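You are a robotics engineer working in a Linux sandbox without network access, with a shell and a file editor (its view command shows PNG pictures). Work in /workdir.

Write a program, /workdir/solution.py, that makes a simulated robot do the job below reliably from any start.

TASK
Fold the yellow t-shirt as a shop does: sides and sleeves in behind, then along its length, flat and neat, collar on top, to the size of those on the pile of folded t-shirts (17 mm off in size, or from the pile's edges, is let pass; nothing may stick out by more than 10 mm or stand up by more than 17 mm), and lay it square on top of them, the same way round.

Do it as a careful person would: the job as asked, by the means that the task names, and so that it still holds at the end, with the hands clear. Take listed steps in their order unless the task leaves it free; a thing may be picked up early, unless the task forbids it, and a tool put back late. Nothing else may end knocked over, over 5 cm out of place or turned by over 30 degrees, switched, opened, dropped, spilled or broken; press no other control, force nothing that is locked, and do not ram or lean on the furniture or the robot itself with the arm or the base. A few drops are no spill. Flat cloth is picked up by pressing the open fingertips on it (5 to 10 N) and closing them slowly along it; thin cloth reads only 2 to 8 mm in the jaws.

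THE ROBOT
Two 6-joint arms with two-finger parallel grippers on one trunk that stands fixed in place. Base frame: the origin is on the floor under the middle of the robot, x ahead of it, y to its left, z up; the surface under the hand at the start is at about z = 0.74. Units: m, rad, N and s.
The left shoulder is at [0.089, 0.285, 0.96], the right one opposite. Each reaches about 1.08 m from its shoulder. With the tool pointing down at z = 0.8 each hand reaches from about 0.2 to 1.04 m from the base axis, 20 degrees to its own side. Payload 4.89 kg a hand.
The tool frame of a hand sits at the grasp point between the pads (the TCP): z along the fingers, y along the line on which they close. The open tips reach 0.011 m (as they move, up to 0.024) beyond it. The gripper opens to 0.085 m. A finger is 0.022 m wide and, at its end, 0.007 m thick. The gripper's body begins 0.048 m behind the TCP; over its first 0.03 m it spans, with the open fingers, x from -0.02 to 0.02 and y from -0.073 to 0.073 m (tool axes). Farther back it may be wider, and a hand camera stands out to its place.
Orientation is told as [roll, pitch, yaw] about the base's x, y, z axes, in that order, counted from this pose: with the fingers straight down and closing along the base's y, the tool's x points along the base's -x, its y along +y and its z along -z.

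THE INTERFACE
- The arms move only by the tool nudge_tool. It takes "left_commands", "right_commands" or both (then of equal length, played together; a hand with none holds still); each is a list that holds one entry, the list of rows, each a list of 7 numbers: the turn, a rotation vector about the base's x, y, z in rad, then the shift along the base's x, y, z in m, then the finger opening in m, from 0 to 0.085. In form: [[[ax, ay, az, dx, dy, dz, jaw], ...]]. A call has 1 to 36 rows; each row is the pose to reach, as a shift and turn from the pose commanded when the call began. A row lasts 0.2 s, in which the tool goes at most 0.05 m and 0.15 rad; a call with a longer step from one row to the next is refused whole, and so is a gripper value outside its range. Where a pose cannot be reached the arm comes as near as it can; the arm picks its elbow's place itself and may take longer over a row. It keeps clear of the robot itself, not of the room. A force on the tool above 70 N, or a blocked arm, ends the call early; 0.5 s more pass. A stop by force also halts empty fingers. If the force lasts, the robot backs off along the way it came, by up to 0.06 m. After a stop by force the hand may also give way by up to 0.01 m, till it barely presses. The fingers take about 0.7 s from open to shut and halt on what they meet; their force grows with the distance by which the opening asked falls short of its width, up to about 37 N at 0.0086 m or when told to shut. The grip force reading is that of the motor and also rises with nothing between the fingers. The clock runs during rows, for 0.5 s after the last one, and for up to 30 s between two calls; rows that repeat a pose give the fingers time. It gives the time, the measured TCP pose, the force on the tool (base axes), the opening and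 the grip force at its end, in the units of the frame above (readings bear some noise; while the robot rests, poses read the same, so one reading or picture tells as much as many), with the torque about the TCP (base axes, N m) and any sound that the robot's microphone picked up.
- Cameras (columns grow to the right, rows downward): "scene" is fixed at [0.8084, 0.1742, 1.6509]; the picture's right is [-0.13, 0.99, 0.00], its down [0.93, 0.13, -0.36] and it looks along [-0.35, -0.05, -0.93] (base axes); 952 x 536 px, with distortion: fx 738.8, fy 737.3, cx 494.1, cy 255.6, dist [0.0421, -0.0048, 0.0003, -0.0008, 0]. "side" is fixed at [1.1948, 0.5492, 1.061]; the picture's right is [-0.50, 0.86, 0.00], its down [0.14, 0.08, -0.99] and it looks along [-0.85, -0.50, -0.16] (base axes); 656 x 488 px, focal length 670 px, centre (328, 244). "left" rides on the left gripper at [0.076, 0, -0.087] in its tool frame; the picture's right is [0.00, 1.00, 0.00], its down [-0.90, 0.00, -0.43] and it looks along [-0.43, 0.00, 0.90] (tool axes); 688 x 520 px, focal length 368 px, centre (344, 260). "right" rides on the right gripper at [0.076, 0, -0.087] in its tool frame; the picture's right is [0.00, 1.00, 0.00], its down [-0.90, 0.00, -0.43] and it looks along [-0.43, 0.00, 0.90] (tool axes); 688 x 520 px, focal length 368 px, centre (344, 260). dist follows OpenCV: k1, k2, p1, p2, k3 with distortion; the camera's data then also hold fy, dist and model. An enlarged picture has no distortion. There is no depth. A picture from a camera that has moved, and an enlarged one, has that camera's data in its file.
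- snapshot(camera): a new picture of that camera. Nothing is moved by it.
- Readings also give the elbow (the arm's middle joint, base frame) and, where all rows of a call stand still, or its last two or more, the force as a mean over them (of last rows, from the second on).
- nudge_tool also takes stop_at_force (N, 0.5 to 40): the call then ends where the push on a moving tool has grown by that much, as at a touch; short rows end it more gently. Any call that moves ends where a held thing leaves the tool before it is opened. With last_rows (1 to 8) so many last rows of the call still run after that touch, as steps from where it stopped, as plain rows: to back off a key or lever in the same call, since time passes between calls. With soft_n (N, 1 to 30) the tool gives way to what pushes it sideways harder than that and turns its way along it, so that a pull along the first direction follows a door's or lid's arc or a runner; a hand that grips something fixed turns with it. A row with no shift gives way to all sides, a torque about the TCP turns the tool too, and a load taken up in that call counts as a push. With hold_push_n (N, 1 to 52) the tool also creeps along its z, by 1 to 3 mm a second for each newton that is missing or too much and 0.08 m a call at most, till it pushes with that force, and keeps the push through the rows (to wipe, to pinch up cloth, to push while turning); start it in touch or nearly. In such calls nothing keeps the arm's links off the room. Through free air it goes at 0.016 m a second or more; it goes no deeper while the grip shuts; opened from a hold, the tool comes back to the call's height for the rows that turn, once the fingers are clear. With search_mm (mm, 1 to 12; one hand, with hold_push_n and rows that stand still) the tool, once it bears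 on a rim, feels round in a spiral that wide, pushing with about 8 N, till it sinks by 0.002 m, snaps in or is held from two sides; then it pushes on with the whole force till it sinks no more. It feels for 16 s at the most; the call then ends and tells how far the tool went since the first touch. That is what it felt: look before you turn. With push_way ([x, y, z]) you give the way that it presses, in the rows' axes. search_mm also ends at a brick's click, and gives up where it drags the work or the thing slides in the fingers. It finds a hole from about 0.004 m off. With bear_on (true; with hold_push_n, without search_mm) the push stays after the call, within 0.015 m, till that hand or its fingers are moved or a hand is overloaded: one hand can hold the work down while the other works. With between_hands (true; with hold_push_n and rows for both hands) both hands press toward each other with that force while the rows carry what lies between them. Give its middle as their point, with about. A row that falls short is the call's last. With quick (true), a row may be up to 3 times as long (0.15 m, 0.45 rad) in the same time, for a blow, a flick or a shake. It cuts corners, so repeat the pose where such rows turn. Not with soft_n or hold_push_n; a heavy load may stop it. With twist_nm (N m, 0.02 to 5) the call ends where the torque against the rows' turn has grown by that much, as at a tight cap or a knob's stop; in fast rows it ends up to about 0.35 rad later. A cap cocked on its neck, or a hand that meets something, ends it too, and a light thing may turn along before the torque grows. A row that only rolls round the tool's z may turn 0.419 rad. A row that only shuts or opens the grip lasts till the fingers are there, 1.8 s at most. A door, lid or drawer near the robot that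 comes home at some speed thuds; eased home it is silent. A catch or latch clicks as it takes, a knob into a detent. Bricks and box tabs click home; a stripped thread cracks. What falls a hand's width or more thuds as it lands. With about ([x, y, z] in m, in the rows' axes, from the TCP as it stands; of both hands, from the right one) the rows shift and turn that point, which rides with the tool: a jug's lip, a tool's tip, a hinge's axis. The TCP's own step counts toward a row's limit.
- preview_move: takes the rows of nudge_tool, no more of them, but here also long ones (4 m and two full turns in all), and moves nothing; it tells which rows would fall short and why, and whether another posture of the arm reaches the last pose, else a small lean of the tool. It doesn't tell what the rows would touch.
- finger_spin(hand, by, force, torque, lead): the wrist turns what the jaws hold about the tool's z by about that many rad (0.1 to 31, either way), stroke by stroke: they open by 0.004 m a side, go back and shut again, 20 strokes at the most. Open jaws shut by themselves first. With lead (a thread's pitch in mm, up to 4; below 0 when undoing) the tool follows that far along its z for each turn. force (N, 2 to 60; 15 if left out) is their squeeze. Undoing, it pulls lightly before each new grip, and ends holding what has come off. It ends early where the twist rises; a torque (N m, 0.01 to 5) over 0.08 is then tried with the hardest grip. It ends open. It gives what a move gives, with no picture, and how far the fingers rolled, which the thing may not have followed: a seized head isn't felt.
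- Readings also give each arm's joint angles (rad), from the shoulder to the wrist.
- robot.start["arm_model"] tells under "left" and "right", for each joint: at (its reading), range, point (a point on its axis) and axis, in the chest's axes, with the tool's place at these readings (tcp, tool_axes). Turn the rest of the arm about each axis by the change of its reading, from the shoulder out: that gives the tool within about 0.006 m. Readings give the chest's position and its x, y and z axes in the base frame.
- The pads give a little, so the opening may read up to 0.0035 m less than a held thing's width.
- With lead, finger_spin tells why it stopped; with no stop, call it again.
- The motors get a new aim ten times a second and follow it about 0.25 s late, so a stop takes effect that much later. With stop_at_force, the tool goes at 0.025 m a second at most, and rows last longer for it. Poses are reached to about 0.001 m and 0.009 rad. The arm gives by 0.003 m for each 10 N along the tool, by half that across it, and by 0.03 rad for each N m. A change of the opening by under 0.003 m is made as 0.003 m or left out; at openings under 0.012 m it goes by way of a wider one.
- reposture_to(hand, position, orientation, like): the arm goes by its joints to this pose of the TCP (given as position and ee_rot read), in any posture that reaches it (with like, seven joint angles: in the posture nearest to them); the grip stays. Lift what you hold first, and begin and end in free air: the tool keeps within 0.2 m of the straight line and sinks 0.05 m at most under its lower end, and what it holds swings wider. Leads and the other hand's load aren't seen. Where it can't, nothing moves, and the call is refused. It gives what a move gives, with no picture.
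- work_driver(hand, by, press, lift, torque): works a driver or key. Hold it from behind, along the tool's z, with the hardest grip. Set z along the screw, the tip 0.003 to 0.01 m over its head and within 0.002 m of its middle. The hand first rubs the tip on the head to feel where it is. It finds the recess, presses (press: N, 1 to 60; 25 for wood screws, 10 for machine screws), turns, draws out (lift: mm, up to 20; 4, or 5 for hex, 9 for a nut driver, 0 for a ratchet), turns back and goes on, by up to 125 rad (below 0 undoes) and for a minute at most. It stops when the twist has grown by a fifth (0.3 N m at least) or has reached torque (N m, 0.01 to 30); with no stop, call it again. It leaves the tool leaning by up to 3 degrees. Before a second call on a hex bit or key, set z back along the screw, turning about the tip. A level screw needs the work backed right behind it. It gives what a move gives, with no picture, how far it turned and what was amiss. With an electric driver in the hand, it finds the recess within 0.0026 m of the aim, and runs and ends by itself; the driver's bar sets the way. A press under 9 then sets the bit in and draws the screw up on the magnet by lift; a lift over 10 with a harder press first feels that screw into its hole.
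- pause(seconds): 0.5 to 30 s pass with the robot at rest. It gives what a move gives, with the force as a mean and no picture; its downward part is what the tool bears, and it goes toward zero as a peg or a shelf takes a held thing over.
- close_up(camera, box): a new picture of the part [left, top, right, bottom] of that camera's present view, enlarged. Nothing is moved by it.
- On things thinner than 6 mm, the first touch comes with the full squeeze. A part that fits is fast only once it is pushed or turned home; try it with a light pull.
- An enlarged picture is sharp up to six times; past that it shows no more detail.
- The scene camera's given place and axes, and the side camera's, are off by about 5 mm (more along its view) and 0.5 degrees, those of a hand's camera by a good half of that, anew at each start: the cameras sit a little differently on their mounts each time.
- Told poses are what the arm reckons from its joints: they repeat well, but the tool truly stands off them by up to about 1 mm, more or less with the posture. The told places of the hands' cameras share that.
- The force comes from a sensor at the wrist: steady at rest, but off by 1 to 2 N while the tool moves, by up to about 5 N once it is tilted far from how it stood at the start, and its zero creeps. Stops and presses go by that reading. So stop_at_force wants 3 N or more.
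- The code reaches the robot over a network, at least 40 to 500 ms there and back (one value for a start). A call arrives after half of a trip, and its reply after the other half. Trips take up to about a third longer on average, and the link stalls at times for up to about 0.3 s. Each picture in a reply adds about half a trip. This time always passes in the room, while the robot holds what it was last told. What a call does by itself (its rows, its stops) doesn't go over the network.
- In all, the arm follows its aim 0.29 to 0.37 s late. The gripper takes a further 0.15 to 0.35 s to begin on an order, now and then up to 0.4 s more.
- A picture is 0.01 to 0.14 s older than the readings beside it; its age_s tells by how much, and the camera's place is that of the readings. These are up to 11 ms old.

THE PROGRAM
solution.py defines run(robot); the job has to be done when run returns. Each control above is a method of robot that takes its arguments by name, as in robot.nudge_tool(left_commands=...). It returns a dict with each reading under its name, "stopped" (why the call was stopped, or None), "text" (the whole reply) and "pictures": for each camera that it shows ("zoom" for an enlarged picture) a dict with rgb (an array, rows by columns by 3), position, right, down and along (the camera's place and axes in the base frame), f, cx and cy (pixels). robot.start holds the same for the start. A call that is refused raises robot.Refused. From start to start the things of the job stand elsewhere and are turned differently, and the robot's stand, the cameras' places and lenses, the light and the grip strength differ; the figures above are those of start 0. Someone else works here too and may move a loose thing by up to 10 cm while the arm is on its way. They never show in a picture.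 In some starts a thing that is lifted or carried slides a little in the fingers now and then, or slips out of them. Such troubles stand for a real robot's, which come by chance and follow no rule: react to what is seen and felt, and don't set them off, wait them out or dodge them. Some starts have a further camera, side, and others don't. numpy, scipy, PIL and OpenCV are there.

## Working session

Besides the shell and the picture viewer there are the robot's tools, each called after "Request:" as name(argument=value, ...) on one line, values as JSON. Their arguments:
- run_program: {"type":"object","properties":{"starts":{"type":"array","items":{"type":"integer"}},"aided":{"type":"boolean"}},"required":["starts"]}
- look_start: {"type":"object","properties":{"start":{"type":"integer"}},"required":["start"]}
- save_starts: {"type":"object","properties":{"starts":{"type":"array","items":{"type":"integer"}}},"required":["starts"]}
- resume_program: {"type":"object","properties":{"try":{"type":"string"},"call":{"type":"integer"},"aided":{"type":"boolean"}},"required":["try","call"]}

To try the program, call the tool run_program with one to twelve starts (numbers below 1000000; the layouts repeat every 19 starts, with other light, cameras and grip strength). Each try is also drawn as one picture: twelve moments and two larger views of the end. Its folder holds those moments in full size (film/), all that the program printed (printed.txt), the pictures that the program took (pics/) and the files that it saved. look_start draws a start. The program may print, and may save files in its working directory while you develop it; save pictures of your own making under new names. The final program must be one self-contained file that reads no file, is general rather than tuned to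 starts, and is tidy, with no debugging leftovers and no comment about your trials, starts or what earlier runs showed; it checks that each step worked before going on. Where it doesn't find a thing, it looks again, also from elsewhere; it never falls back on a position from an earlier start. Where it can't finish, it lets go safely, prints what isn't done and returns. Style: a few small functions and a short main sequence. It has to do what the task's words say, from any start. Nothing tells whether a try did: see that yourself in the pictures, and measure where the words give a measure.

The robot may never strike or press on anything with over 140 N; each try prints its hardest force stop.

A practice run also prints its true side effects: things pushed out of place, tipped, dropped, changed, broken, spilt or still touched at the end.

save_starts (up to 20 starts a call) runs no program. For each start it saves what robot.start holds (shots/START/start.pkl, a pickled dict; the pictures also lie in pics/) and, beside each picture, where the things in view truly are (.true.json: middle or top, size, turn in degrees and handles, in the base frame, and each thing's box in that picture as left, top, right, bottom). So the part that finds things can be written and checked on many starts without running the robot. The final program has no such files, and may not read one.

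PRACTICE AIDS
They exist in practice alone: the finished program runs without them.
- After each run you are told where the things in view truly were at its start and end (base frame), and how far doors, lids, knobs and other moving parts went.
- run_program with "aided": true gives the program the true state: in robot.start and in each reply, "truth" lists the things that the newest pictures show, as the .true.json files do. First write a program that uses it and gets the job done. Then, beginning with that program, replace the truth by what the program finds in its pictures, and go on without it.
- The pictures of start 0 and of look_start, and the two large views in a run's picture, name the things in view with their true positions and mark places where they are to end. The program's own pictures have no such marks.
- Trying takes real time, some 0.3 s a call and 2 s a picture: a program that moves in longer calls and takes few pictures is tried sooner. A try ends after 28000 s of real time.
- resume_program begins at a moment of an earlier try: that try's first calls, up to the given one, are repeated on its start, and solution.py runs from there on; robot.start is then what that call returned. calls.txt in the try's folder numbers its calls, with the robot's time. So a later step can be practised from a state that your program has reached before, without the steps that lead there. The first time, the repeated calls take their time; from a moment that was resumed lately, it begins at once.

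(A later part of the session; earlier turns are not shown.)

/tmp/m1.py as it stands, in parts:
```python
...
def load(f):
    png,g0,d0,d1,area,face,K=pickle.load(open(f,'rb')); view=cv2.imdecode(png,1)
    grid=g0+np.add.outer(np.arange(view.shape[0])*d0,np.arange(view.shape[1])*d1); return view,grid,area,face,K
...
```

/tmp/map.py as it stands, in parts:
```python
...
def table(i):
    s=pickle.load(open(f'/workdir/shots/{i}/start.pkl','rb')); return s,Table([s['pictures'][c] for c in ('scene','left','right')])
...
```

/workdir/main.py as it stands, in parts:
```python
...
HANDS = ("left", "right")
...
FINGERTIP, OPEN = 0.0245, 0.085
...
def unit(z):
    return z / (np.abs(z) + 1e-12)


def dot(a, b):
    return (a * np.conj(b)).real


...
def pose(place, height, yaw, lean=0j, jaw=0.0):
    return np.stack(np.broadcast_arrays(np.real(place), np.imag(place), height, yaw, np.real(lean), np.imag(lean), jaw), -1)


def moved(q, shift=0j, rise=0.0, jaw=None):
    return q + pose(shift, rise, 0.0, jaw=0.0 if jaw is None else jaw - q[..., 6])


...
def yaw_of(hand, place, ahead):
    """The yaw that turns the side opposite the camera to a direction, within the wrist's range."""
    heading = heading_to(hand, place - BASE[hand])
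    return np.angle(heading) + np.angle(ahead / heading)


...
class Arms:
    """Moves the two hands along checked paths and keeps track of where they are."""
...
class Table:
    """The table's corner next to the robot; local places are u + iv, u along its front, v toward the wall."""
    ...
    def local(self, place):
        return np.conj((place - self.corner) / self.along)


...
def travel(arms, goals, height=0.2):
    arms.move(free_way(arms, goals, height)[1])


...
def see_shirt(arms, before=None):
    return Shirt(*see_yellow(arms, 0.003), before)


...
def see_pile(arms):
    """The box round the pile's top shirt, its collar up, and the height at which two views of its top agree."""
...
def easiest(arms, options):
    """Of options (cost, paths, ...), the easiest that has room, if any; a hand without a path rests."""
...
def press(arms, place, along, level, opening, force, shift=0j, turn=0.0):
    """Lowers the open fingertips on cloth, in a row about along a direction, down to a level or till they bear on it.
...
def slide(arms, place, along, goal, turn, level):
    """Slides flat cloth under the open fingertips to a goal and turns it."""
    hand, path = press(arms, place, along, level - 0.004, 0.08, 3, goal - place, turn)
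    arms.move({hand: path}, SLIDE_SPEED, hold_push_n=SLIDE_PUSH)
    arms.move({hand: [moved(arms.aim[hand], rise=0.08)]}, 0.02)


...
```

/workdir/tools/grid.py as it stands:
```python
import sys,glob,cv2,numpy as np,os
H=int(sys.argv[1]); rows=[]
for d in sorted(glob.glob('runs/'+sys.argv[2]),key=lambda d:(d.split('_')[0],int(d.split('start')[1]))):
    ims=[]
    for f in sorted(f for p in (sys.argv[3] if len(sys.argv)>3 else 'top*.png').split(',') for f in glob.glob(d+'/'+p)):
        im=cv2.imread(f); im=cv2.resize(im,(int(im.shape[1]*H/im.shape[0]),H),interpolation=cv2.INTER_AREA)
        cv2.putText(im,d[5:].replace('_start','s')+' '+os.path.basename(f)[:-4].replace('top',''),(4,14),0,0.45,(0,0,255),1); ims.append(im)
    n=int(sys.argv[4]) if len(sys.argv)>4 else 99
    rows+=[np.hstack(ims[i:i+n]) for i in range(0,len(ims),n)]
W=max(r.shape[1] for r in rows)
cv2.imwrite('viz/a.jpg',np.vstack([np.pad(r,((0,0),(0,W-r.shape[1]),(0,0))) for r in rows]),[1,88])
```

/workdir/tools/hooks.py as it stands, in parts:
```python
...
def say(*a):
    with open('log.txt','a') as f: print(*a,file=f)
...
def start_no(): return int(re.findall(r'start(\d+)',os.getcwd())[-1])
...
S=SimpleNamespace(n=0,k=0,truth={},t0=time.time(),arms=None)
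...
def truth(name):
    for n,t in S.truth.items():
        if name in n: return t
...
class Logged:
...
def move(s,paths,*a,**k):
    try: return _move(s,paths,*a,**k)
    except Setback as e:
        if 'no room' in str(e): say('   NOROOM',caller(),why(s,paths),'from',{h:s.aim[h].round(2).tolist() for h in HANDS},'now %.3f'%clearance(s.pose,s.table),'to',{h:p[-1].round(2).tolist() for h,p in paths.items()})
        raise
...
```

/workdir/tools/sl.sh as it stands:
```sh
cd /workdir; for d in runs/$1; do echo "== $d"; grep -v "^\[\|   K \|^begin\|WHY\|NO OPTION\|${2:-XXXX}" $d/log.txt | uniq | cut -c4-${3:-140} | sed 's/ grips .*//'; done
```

View /workdir/viz/b.jpg

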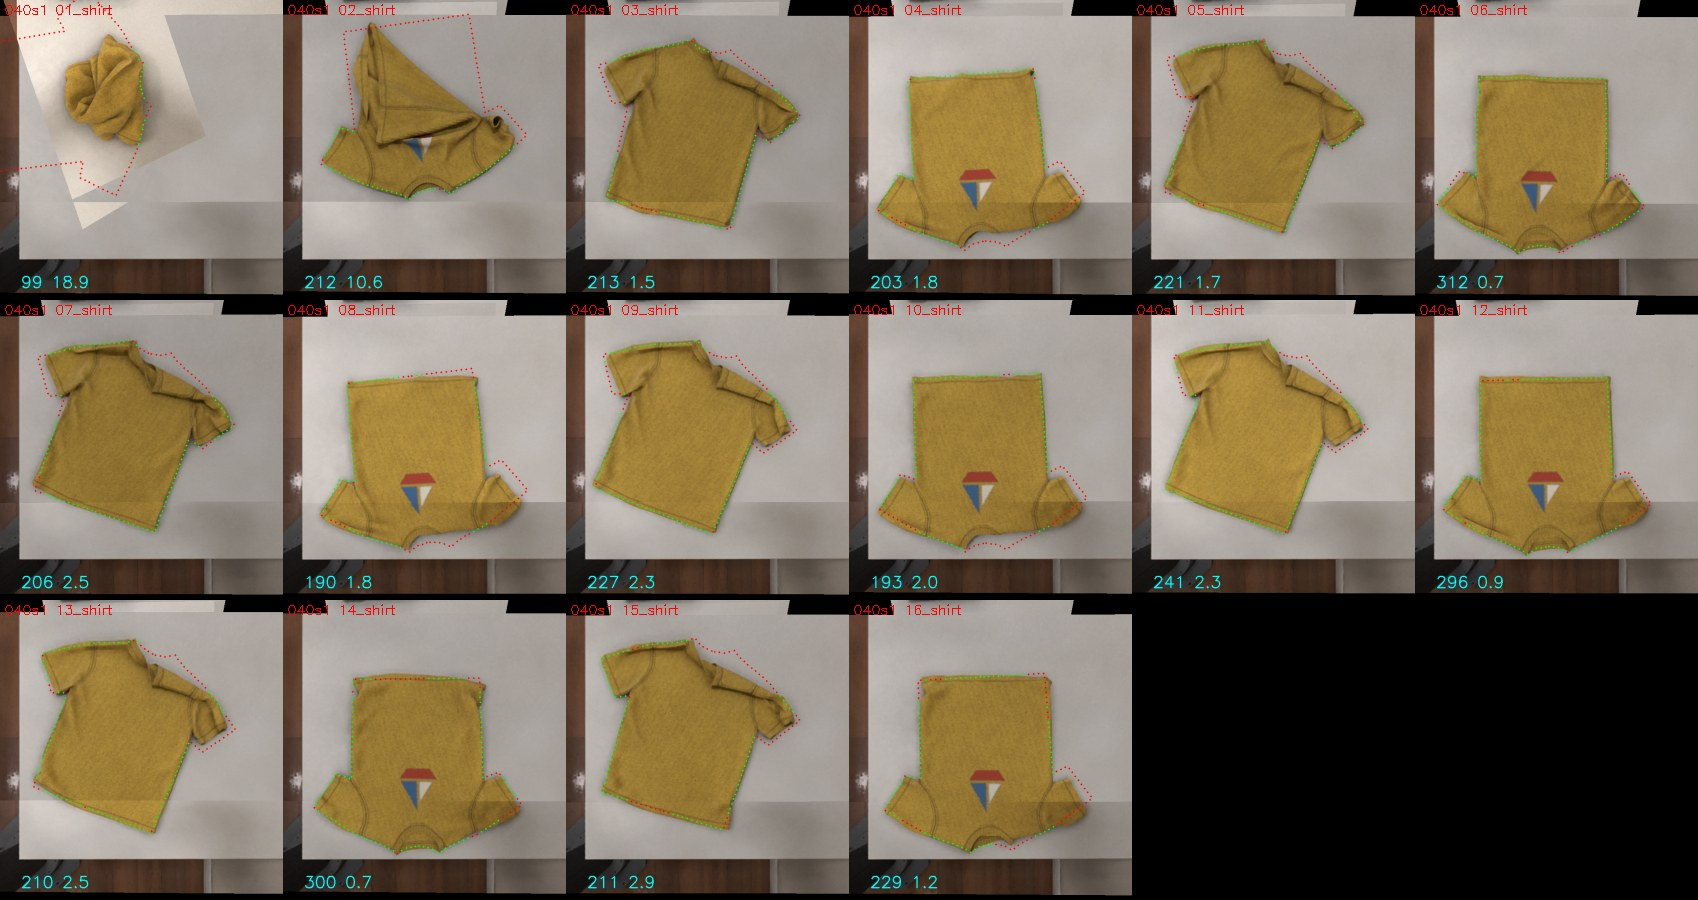

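View /workdir/viz/a.jpg

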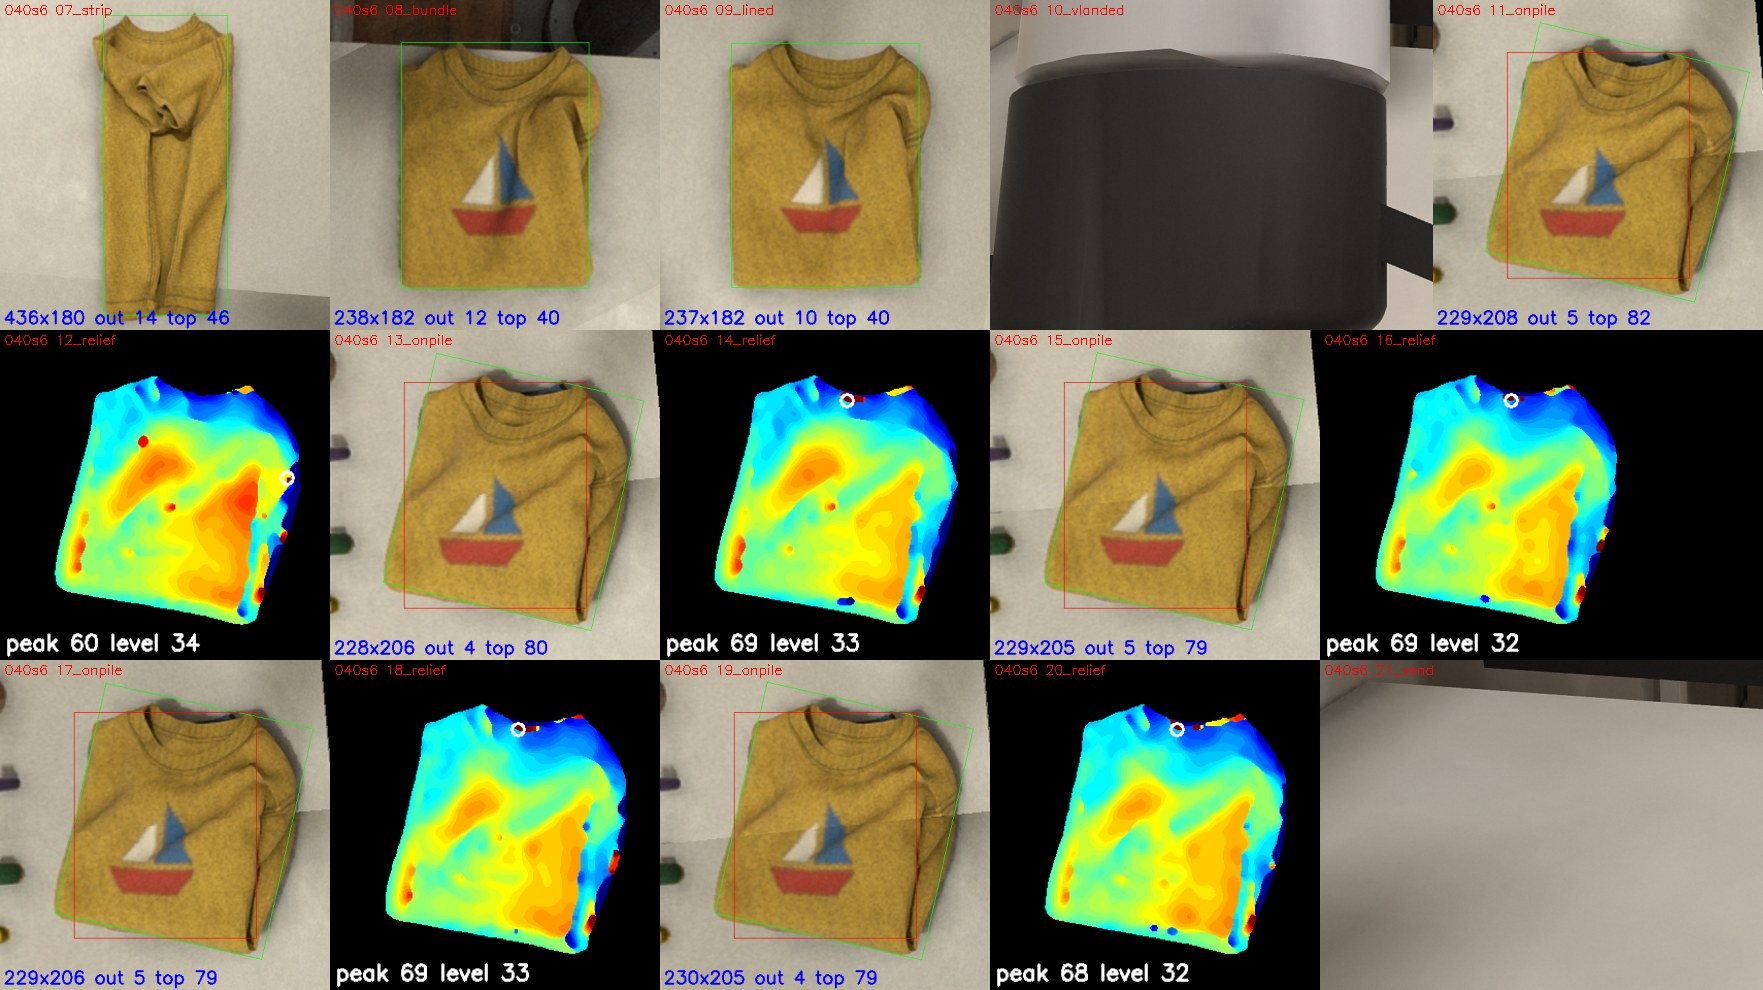

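```bash
cd /workdir && python3 tools/grid.py 330 '040_start12' 'top*strip.png,top*bundle.png,top*lined.png,top*vlanded.png,top1[3-6]*onpile.png,top1[3-6]*relief.png,top*vend.png' 5; cp viz/a.jpg viz/b.jpg; python3 tools/grid.py 280 '040_start[38]' 'top*.png' 7; grep -h "pinch<tow\|pinch<fold<fold_len\|fold<fold_len" runs/040_start{6,12}/log.txt | cut -c1-190
```

```text
[70 t=169.0 w=665] pinch<fold<fold_length | l [0.7231, -0.1501, 0.7628] F[-0.8, -0.1, 1.8] j0.0456 | r [0.7294, -0.3016, 0.7667] F[-1.5, 0.1, 7.2] j0.0448 
[71 t=171.0 w=699] pinch<fold<fold_length | l [0.7011, -0.1512, 0.7663] F[0.4, 0.1, 3.5] j0.0061 | r [0.7077, -0.3035, 0.7696] F[1.1, -0.9, 8.4] j0.0051 
[72 t=174.6 w=762] fold<fold_length | l [0.2623, -0.1821, 0.7891] F[-0.8, -0.6, 0.3] j0.0032 | r [0.2923, -0.3323, 0.7895] F[-0.1, -0.5, -0.7] j0.0032 
[73 t=176.1 w=780] let_go<fold<fold_length | l [0.2628, -0.1822, 0.7907] F[-0.9, -1.1, -0.3] j0.0203 | r [0.2927, -0.333, 0.7923] F[-0.4, -0.7, -0.9] j0.0199 
[74 t=177.9 w=788] let_go<fold<fold_length | l [0.2444, -0.1839, 0.8821] F[-0.5, -0.2, -0.3] j0.0203 | r [0.2665, -0.3294, 0.885] F[-0.3, -0.5, -1.3] j0.0199 
[97 t=220.4 w=901] travel<pinch<tow | l [0.4067, 0.6572, 1.0848] F[-0.4, -1.1, 0.1] j0.0851 | r [0.8001, -0.3358, 0.8757] F[-0.6, 0.2, -0.7] j0.034 
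[98 t=222.2 w=907] pinch<tow<stack | r [0.8009, -0.3358, 0.7676] F[-0.2, -0.1, 3.4] j0.0344 
[99 t=224.9 w=931] pinch<tow<stack | r [0.7958, -0.3372, 0.7665] F[0.3, -0.7, 2.8] j0.0061 
[114 t=283.5 w=989] pinch<fold<fold_length | l [0.857, 0.0989, 0.7666] F[-1.3, -0.1, 7.1] j0.0451 | r [0.8986, -0.049, 0.7679] F[-0.3, 1.3, 9.6] j0.0455 
[115 t=285.8 w=1009] pinch<fold<fold_length | l [0.8366, 0.0919, 0.7696] F[2.0, 0.6, 9.0] j0.0056 | r [0.8776, -0.0515, 0.7708] F[0.7, 0.7, 9.4] j0.0037 
[116 t=289.5 w=1039] fold<fold_length | l [0.4191, -0.0637, 0.7858] F[-0.1, 0.3, 0.5] j0.0048 | r [0.4758, -0.1996, 0.7857] F[-0.7, 0.2, 0.5] j0.0033 
[117 t=291.1 w=1051] let_go<fold<fold_length | l [0.4194, -0.0636, 0.7908] F[-0.3, 0.0, -0.8] j0.0196 | r [0.476, -0.1995, 0.79] F[-0.6, 0.0, 0.0] j0.02 
[118 t=292.8 w=1060] let_go<fold<fold_length | l [0.3996, -0.0707, 0.8816] F[-0.8, 0.2, -0.6] j0.0196 | r [0.456, -0.2066, 0.88] F[-0.7, 0.0, 0.1] j0.02 
[151 t=357.4 w=1210] travel<pinch<tow | l [0.9637, 0.0695, 0.8767] F[-0.7, -0.3, 0.3] j0.0333 | r [0.4071, -0.6567, 1.0848] F[0.0, -0.1, 0.6] j0.0833 
[152 t=359.2 w=1217] pinch<tow<stack | l [0.9638, 0.0697, 0.7695] F[-1.2, 0.1, 5.6] j0.0337 
[153 t=361.4 w=1237] pinch<tow<stack | l [0.9623, 0.0657, 0.7679] F[-0.1, -0.3, 3.5] j0.0048 
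[162 t=381.2 w=1278] travel<pinch<tow | l [0.9632, 0.0607, 0.8765] F[-0.3, 0.0, 0.0] j0.0392 | r [0.4065, -0.657, 1.0851] F[0.5, 0.0, 1.0] j0.0833 
[163 t=383.0 w=1293] pinch<tow<stack | l [0.9638, 0.0609, 0.769] F[-0.8, -0.5, 4.7] j0.0396 
[164 t=385.4 w=1337] pinch<tow<stack | l [0.9612, 0.0541, 0.7692] F[-0.2, 0.2, 3.6] j0.0041 
[173 t=403.9 w=1371] travel<pinch<tow | l [0.9602, 0.0577, 0.8758] F[-0.7, 0.0, -0.2] j0.0462 | r [0.4077, -0.6569, 1.0858] F[0.2, -0.1, 0.4] j0.0833 
[174 t=405.7 w=1377] pinch<tow<stack | l [0.9608, 0.0578, 0.7685] F[-0.5, -0.4, 4.0] j0.0462 
[175 t=408.0 w=1393] pinch<tow<stack | l [0.9579, 0.049, 0.7699] F[0.2, 0.1, 3.7] j0.0041 
```

View /workdir/viz/b.jpg

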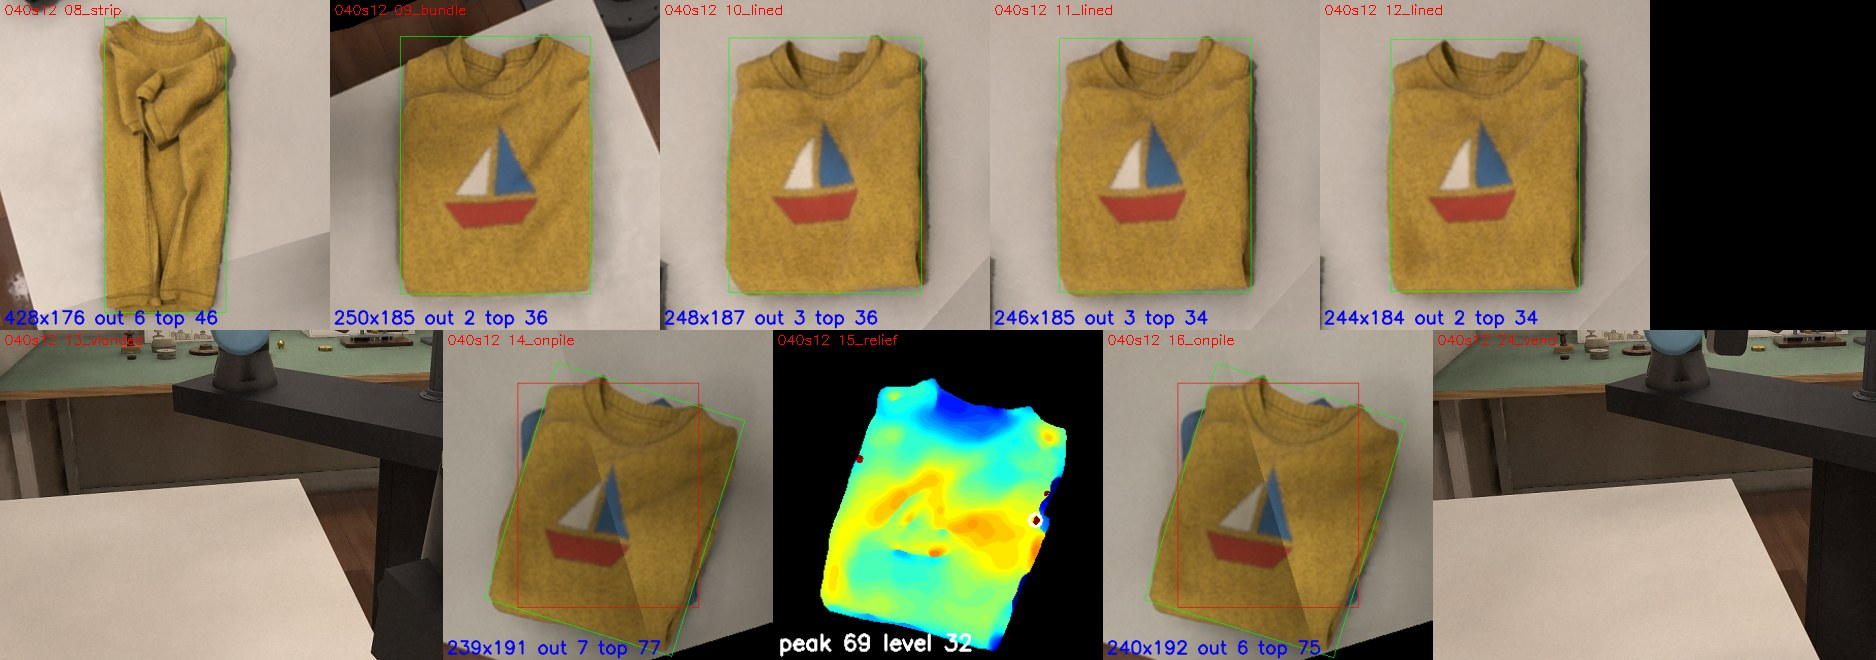

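View /workdir/viz/a.jpg

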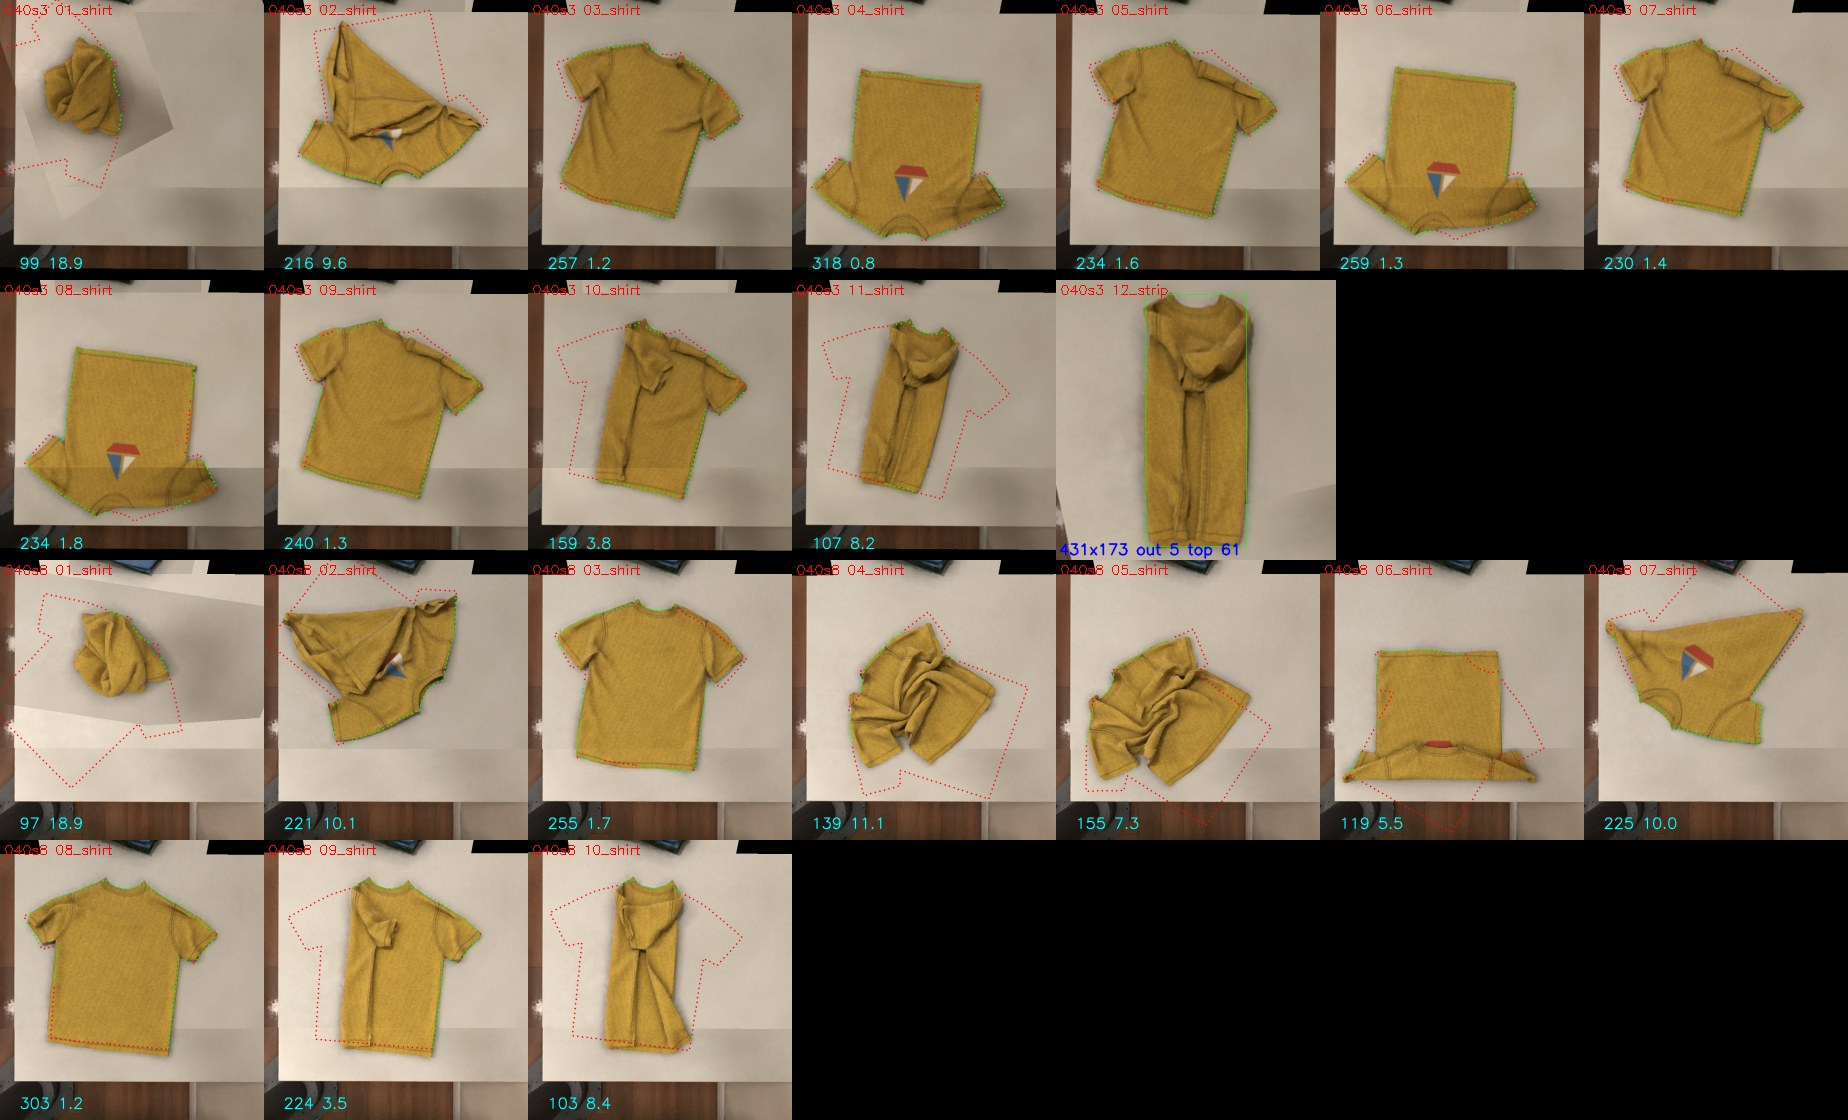

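```bash
cd /workdir
cat > solution.py <<'E'
import sys; sys.path.insert(0,'/workdir/tools')
from hooks import *
def piles(name):
    say('   PILES',name,[(n.split()[1],t.get('centre'),t.get('yaw')) for n,t in S.truth.items() if 'folded' in n])
def run(robot):
    robot=Logged(robot); arms=Arms(robot, Table([robot.start["pictures"][c] for c in ("scene", *HANDS)])); table=arms.table
    pile=main.see_pile(arms); piles('start')
    shirt=main.see_shirt(arms)
    if table.local(shirt.points).real.max()>.3: main.slide(arms,shirt.centre,shirt.up,table.place(.17+.3j),0.,.004)
    force=(4,7,10)[start_no()%3]
    side=1j*pile.up*np.sign(dot(1j*pile.up,table.along))
    shift=-.22*unit(side+table.along)
    hand,path=main.press(arms,pile.centre-.02*side,pile.up,pile.height-.002,.08,3,shift)
    say('force',force)
    arms.move({hand:path},.02,hold_push_n=force)
    arms.move({hand: [moved(arms.aim[hand], rise=0.08)]}, 0.02)
    near=main.see_pile(arms); piles('near')
    side=1j*near.up*np.sign(dot(1j*near.up,table.along)); home=1j*pile.up*np.sign(dot(1j*pile.up,table.along))
    options=[]
    for h in HANDS:
        path=[]
        for c,s,back in ((near.centre,side,.035),(near.centre,side,0),(pile.centre,home,0)):
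            place=c-(near.width/2+back)*s
            path.append(pose(place-.0135*.56*s*-1,.004,yaw_of(h,place,-s),.6*s,OPEN))
        options.append((0,{h:path}))
    (hand,path),=main.easiest(arms,options)[1].items()
    travel(arms,{hand:moved(path[0],rise=.11)})
    arms.move({hand:path},[.03,.01,.02])
    arms.move({hand:[moved(path[-1],-.03*home),moved(path[-1],-.03*home,.1)]},.03)
    main.see_pile(arms); piles('back')
    travel(arms,{})
E
python3 - <<'E'
import json,glob
t=json.load(open(glob.glob('/workdir/shots/15/pics/*scene*.true.json')[0]))
print([x for x in t['things'] if 'folded' in x['name']])
E
```

```text
[{'name': 'folded blue t-shirt', 'centre': [0.882, 0.325, 0.771], 'size': [0.189, 0.229, 0.021], 'yaw': -151.0, 'tilt': 0, 'foot_top_z': [0.761, 0.782], 'box': [526, 16, 714, 187]}, {'name': 'folded green t-shirt', 'centre': [0.889, 0.318, 0.75], 'size': [0.189, 0.229, 0.021], 'yaw': -153.0, 'tilt': 0, 'foot_top_z': [0.738, 0.762], 'box': [582, 78, 715, 191]}]
```

Request:
run_program(starts=[12,3,1,0,4,2], aided=true)

```text
start 12: the program ran to its end; ended at 88 s after 36 calls; force stops 0; side effects: none; picture: runs/041_start12/film.png
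truly, at the start (base frame, m): yellow t-shirt middle [0.781, 0.021, 0.766], its own corners (two of the hem, then the upper outer ends) [[0.784, 0.002, 0.741], [0.815, 0.061, 0.741], [0.835, 0.099, 0.745], [0.753, -0.074, 0.741]], the middle of its top edge [0.878, 0.081, 0.741], 24% lying open
truly, at the end (base frame, m): yellow t-shirt middle [0.672, -0.172, 0.761], its own corners (two of the hem, then the upper outer ends) [[0.676, -0.191, 0.741], [0.705, -0.127, 0.741], [0.728, -0.093, 0.747], [0.635, -0.267, 0.741]], the middle of its top edge [0.775, -0.116, 0.741], 25% lying open

start 3: the program ran to its end; ended at 85 s after 36 calls; force stops 0; side effects: none; picture: runs/041_start3/film.png
truly, at the start (base frame, m): yellow t-shirt middle [0.713, 0.102, 0.766], its own corners (two of the hem, then the upper outer ends) [[0.718, 0.084, 0.741], [0.744, 0.146, 0.741], [0.759, 0.185, 0.745], [0.694, 0.005, 0.741]], the middle of its top edge [0.804, 0.171, 0.741], 24% lying open
truly, at the end (base frame, m): yellow t-shirt middle [0.648, -0.13, 0.76], its own corners (two of the hem, then the upper outer ends) [[0.653, -0.148, 0.741], [0.678, -0.083, 0.741], [0.696, -0.045, 0.747], [0.619, -0.228, 0.741]], the middle of its top edge [0.746, -0.066, 0.742], 26% lying open

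start 1: the program ran to its end; ended at 81 s after 36 calls; force stops 0; side effects: none; picture: runs/041_start1/film.png
truly, at the start (base frame, m): yellow t-shirt middle [0.739, 0.079, 0.766], its own corners (two of the hem, then the upper outer ends) [[0.742, 0.06, 0.741], [0.776, 0.118, 0.741], [0.797, 0.155, 0.745], [0.707, -0.015, 0.741]], the middle of its top edge [0.839, 0.135, 0.741], 24% lying open; folded blue t-shirt middle [0.946, 0.327, 0.771], turned -128.0 degrees
truly, at the end (base frame, m): yellow t-shirt middle [0.636, -0.132, 0.761], its own corners (two of the hem, then the upper outer ends) [[0.638, -0.15, 0.741], [0.673, -0.09, 0.741], [0.696, -0.056, 0.747], [0.592, -0.222, 0.741]], the middle of its top edge [0.74, -0.082, 0.742], 25% lying open

start 0: the program ran to its end; ended at 87 s after 36 calls; force stops 0; side effects: none; picture: runs/041_start0/film.png
truly, at the start (base frame, m): yellow t-shirt middle [0.686, 0.063, 0.766], its own corners (two of the hem, then the upper outer ends) [[0.696, 0.046, 0.741], [0.706, 0.113, 0.741], [0.712, 0.154, 0.745], [0.691, -0.036, 0.741]], the middle of its top edge [0.759, 0.152, 0.741], 24% lying open; folded blue t-shirt middle [0.931, 0.26, 0.771], turned -137.0 degrees
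truly, at the end (base frame, m): yellow t-shirt middle [0.605, -0.109, 0.761], its own corners (two of the hem, then the upper outer ends) [[0.616, -0.127, 0.741], [0.622, -0.056, 0.741], [0.629, -0.015, 0.746], [0.605, -0.21, 0.741]], the middle of its top edge [0.684, -0.02, 0.741], 25% lying open

start 4: the program ran to its end; ended at 95 s after 36 calls; force stops 0; side effects: none; picture: runs/041_start4/film.png
truly, at the start (base frame, m): yellow t-shirt middle [0.712, -0.006, 0.766], its own corners (two of the hem, then the upper outer ends) [[0.713, -0.025, 0.741], [0.751, 0.03, 0.741], [0.775, 0.065, 0.745], [0.673, -0.097, 0.741]], the middle of its top edge [0.816, 0.043, 0.741], 24% lying open
truly, at the end (base frame, m): yellow t-shirt middle [0.642, -0.133, 0.761], its own corners (two of the hem, then the upper outer ends) [[0.644, -0.152, 0.741], [0.681, -0.093, 0.741], [0.708, -0.061, 0.747], [0.592, -0.221, 0.741]], the middle of its top edge [0.75, -0.092, 0.742], 25% lying open

start 2: the program ran to its end; ended at 83 s after 36 calls; force stops 0; side effects: none; picture: runs/041_start2/film.png
truly, at the start (base frame, m): yellow t-shirt middle [0.706, 0.119, 0.766], its own corners (two of the hem, then the upper outer ends) [[0.712, 0.101, 0.741], [0.737, 0.163, 0.741], [0.753, 0.202, 0.745], [0.687, 0.022, 0.741]], the middle of its top edge [0.798, 0.189, 0.741], 24% lying open
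truly, at the end (base frame, m): yellow t-shirt middle [0.609, -0.106, 0.761], its own corners (two of the hem, then the upper outer ends) [[0.614, -0.124, 0.741], [0.639, -0.059, 0.741], [0.659, -0.022, 0.747], [0.58, -0.204, 0.741]], the middle of its top edge [0.708, -0.043, 0.742], 25% lying open
```

```bash
cd /workdir; bash tools/sl.sh '041_*' 'SHIRT\|SLIDE' 170; grep -A3 "^force" runs/041_start{12,1,2}/log.txt | cut -c1-160;  grep " run\|\] | " runs/041_start12/log.txt | tail -4 | cut -c1-160
```

```text
== runs/041_start0
PILE (0.931+0.264j) local (0.663+0.269j) yaw -137.3 size 0.218 0.176 h 0.034
PILES start [('blue', [0.931, 0.26, 0.771], -137.0), ('green', [0.939, 0.254, 0.75], -140.0)]
ce 4
PILE (0.871+0.226j) local (0.594+0.254j) yaw -122.7 size 0.217 0.175 h 0.036
PILES near [('blue', [0.873, 0.223, 0.771], -123.0), ('green', [0.916, 0.24, 0.75], -131.0)]
PILE (0.938+0.281j) local (0.68+0.263j) yaw -134.4 size 0.218 0.177 h 0.034
PILES back [('blue', [0.939, 0.277, 0.771], -135.0), ('green', [0.939, 0.261, 0.75], -136.0)]
== runs/041_start1
PILE (0.945+0.331j) local (0.717+0.188j) yaw -127.3 size 0.217 0.176 h 0.036
PILES start [('blue', [0.946, 0.327, 0.771], -128.0), ('green', [0.961, 0.325, 0.75], -131.0)]
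ce 7
PILE (0.828+0.202j) local (0.543+0.197j) yaw -122.8 size 0.217 0.175 h 0.036
PILES near [('blue', [0.828, 0.199, 0.771], -124.0), ('green', [0.846, 0.202, 0.75], -127.0)]
PILE (0.948+0.346j) local (0.729+0.18j) yaw -124.4 size 0.216 0.176 h 0.038
PILES back [('blue', [0.95, 0.342, 0.771], -125.0), ('green', [0.949, 0.321, 0.75], -128.0)]
== runs/041_start12
PILE (0.949+0.267j) local (0.678+0.184j) yaw -116.7 size 0.216 0.175 h 0.036
PILES start [('blue', [0.954, 0.264, 0.771], -117.0), ('green', [0.968, 0.265, 0.75], -120.0)]
ce 4
PILE (0.875+0.183j) local (0.566+0.191j) yaw -105.6 size 0.216 0.175 h 0.036
PILES near [('blue', [0.879, 0.18, 0.771], -106.0), ('green', [0.911, 0.211, 0.75], -110.0)]
PILE (0.947+0.285j) local (0.689+0.17j) yaw -113.8 size 0.217 0.175 h 0.034
PILES back [('blue', [0.951, 0.282, 0.771], -114.0), ('green', [0.954, 0.267, 0.75], -115.0)]
== runs/041_start2
PILE (0.835+0.323j) local (0.637+0.156j) yaw -119.4 size 0.217 0.177 h 0.034
PILES start [('blue', [0.839, 0.322, 0.771], -120.0), ('green', [0.855, 0.324, 0.75], -123.0)]
ce 10
PILE (0.723+0.17j) local (0.449+0.185j) yaw -120.5 size 0.218 0.176 h 0.034
PILES near [('blue', [0.726, 0.169, 0.771], -121.0), ('green', [0.743, 0.172, 0.75], -124.0)]
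PILE (0.837+0.334j) local (0.646+0.15j) yaw -118.4 size 0.218 0.176 h 0.034
PILES back [('blue', [0.841, 0.333, 0.771], -119.0), ('green', [0.844, 0.312, 0.75], -124.0)]
== runs/041_start3
PILE (0.97+0.314j) local (0.718+0.218j) yaw -144.9 size 0.217 0.176 h 0.032
PILES start [('blue', [0.971, 0.313, 0.771], -145.0), ('green', [0.976, 0.304, 0.75], -147.0)]
ce 4
PILE (0.881+0.233j) local (0.598+0.211j) yaw -146.8 size 0.218 0.176 h 0.030
PILES near [('blue', [0.882, 0.232, 0.771], -147.0), ('green', [0.919, 0.252, 0.75], -149.0)]
PILE (0.981+0.322j) local (0.731+0.22j) yaw -144.6 size 0.217 0.177 h 0.030
PILES back [('blue', [0.981, 0.322, 0.771], -144.0), ('green', [0.971, 0.302, 0.75], -147.0)]
== runs/041_start4
PILE (0.913+0.237j) local (0.623+0.225j) yaw -124.1 size 0.217 0.176 h 0.034
PILES start [('blue', [0.916, 0.231, 0.771], -125.0), ('green', [0.932, 0.232, 0.75], -127.0)]
ce 7
PILE (0.819+0.12j) local (0.475+0.242j) yaw -124.7 size 0.216 0.174 h 0.036
PILES near [('blue', [0.822, 0.115, 0.771], -125.0), ('green', [0.874, 0.158, 0.75], -128.0)]
PILE (0.917+0.252j) local (0.637+0.216j) yaw -122.4 size 0.216 0.175 h 0.036
PILES back [('blue', [0.921, 0.247, 0.771], -123.0), ('green', [0.927, 0.232, 0.75], -127.0)]
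runs/041_start12/log.txt:force 4
runs/041_start12/log.txt-[19 t=45.5 w=340]  | l [0.8118, 0.071, 0.789] F[0.0, 0.5, 0.3] j0.0795 
runs/041_start12/log.txt-[20 t=47.4 w=343]  | l [0.8114, 0.0711, 0.8689] F[0.0, 0.3, -0.5] j0.0795 
runs/041_start12/log.txt-[21 t=52.7 w=349] travel<survey<find_pile | l [0.4076, 0.6562, 1.0845] F[0.1, -0.2, 0.0] j0.0829 | r [0.6838, -0.1342, 1.161] F[-0.3, 0
--
runs/041_start1/log.txt:force 7
runs/041_start1/log.txt-[19 t=41.7 w=332]  | l [0.7888, 0.1501, 0.7891] F[2.2, 1.6, 5.6] j0.08 
runs/041_start1/log.txt-[20 t=43.4 w=336]  | l [0.7885, 0.1496, 0.8669] F[-0.1, 0.0, 0.5] j0.0793 
runs/041_start1/log.txt-[21 t=48.1 w=340] travel<survey<find_pile | l [0.4064, 0.657, 1.0847] F[0.6, -0.4, 0.4] j0.0853 | r [0.6503, -0.0935, 1.1605] F[-0.3, -1
--
runs/041_start2/log.txt:force 10
runs/041_start2/log.txt-[19 t=44.0 w=296]  | l [0.6926, 0.1315, 0.7885] F[2.6, 3.8, 8.4] j0.0803 
runs/041_start2/log.txt-[20 t=46.7 w=303]  | l [0.692, 0.1314, 0.8649] F[0.0, 0.0, 0.0] j0.0792 
runs/041_start2/log.txt-[21 t=51.3 w=308] travel<survey<find_pile | l [0.4058, 0.6571, 1.0844] F[0.1, 0.1, -0.2] j0.0852 | r [0.6186, -0.0685, 1.161] F[0.3, -1.
```

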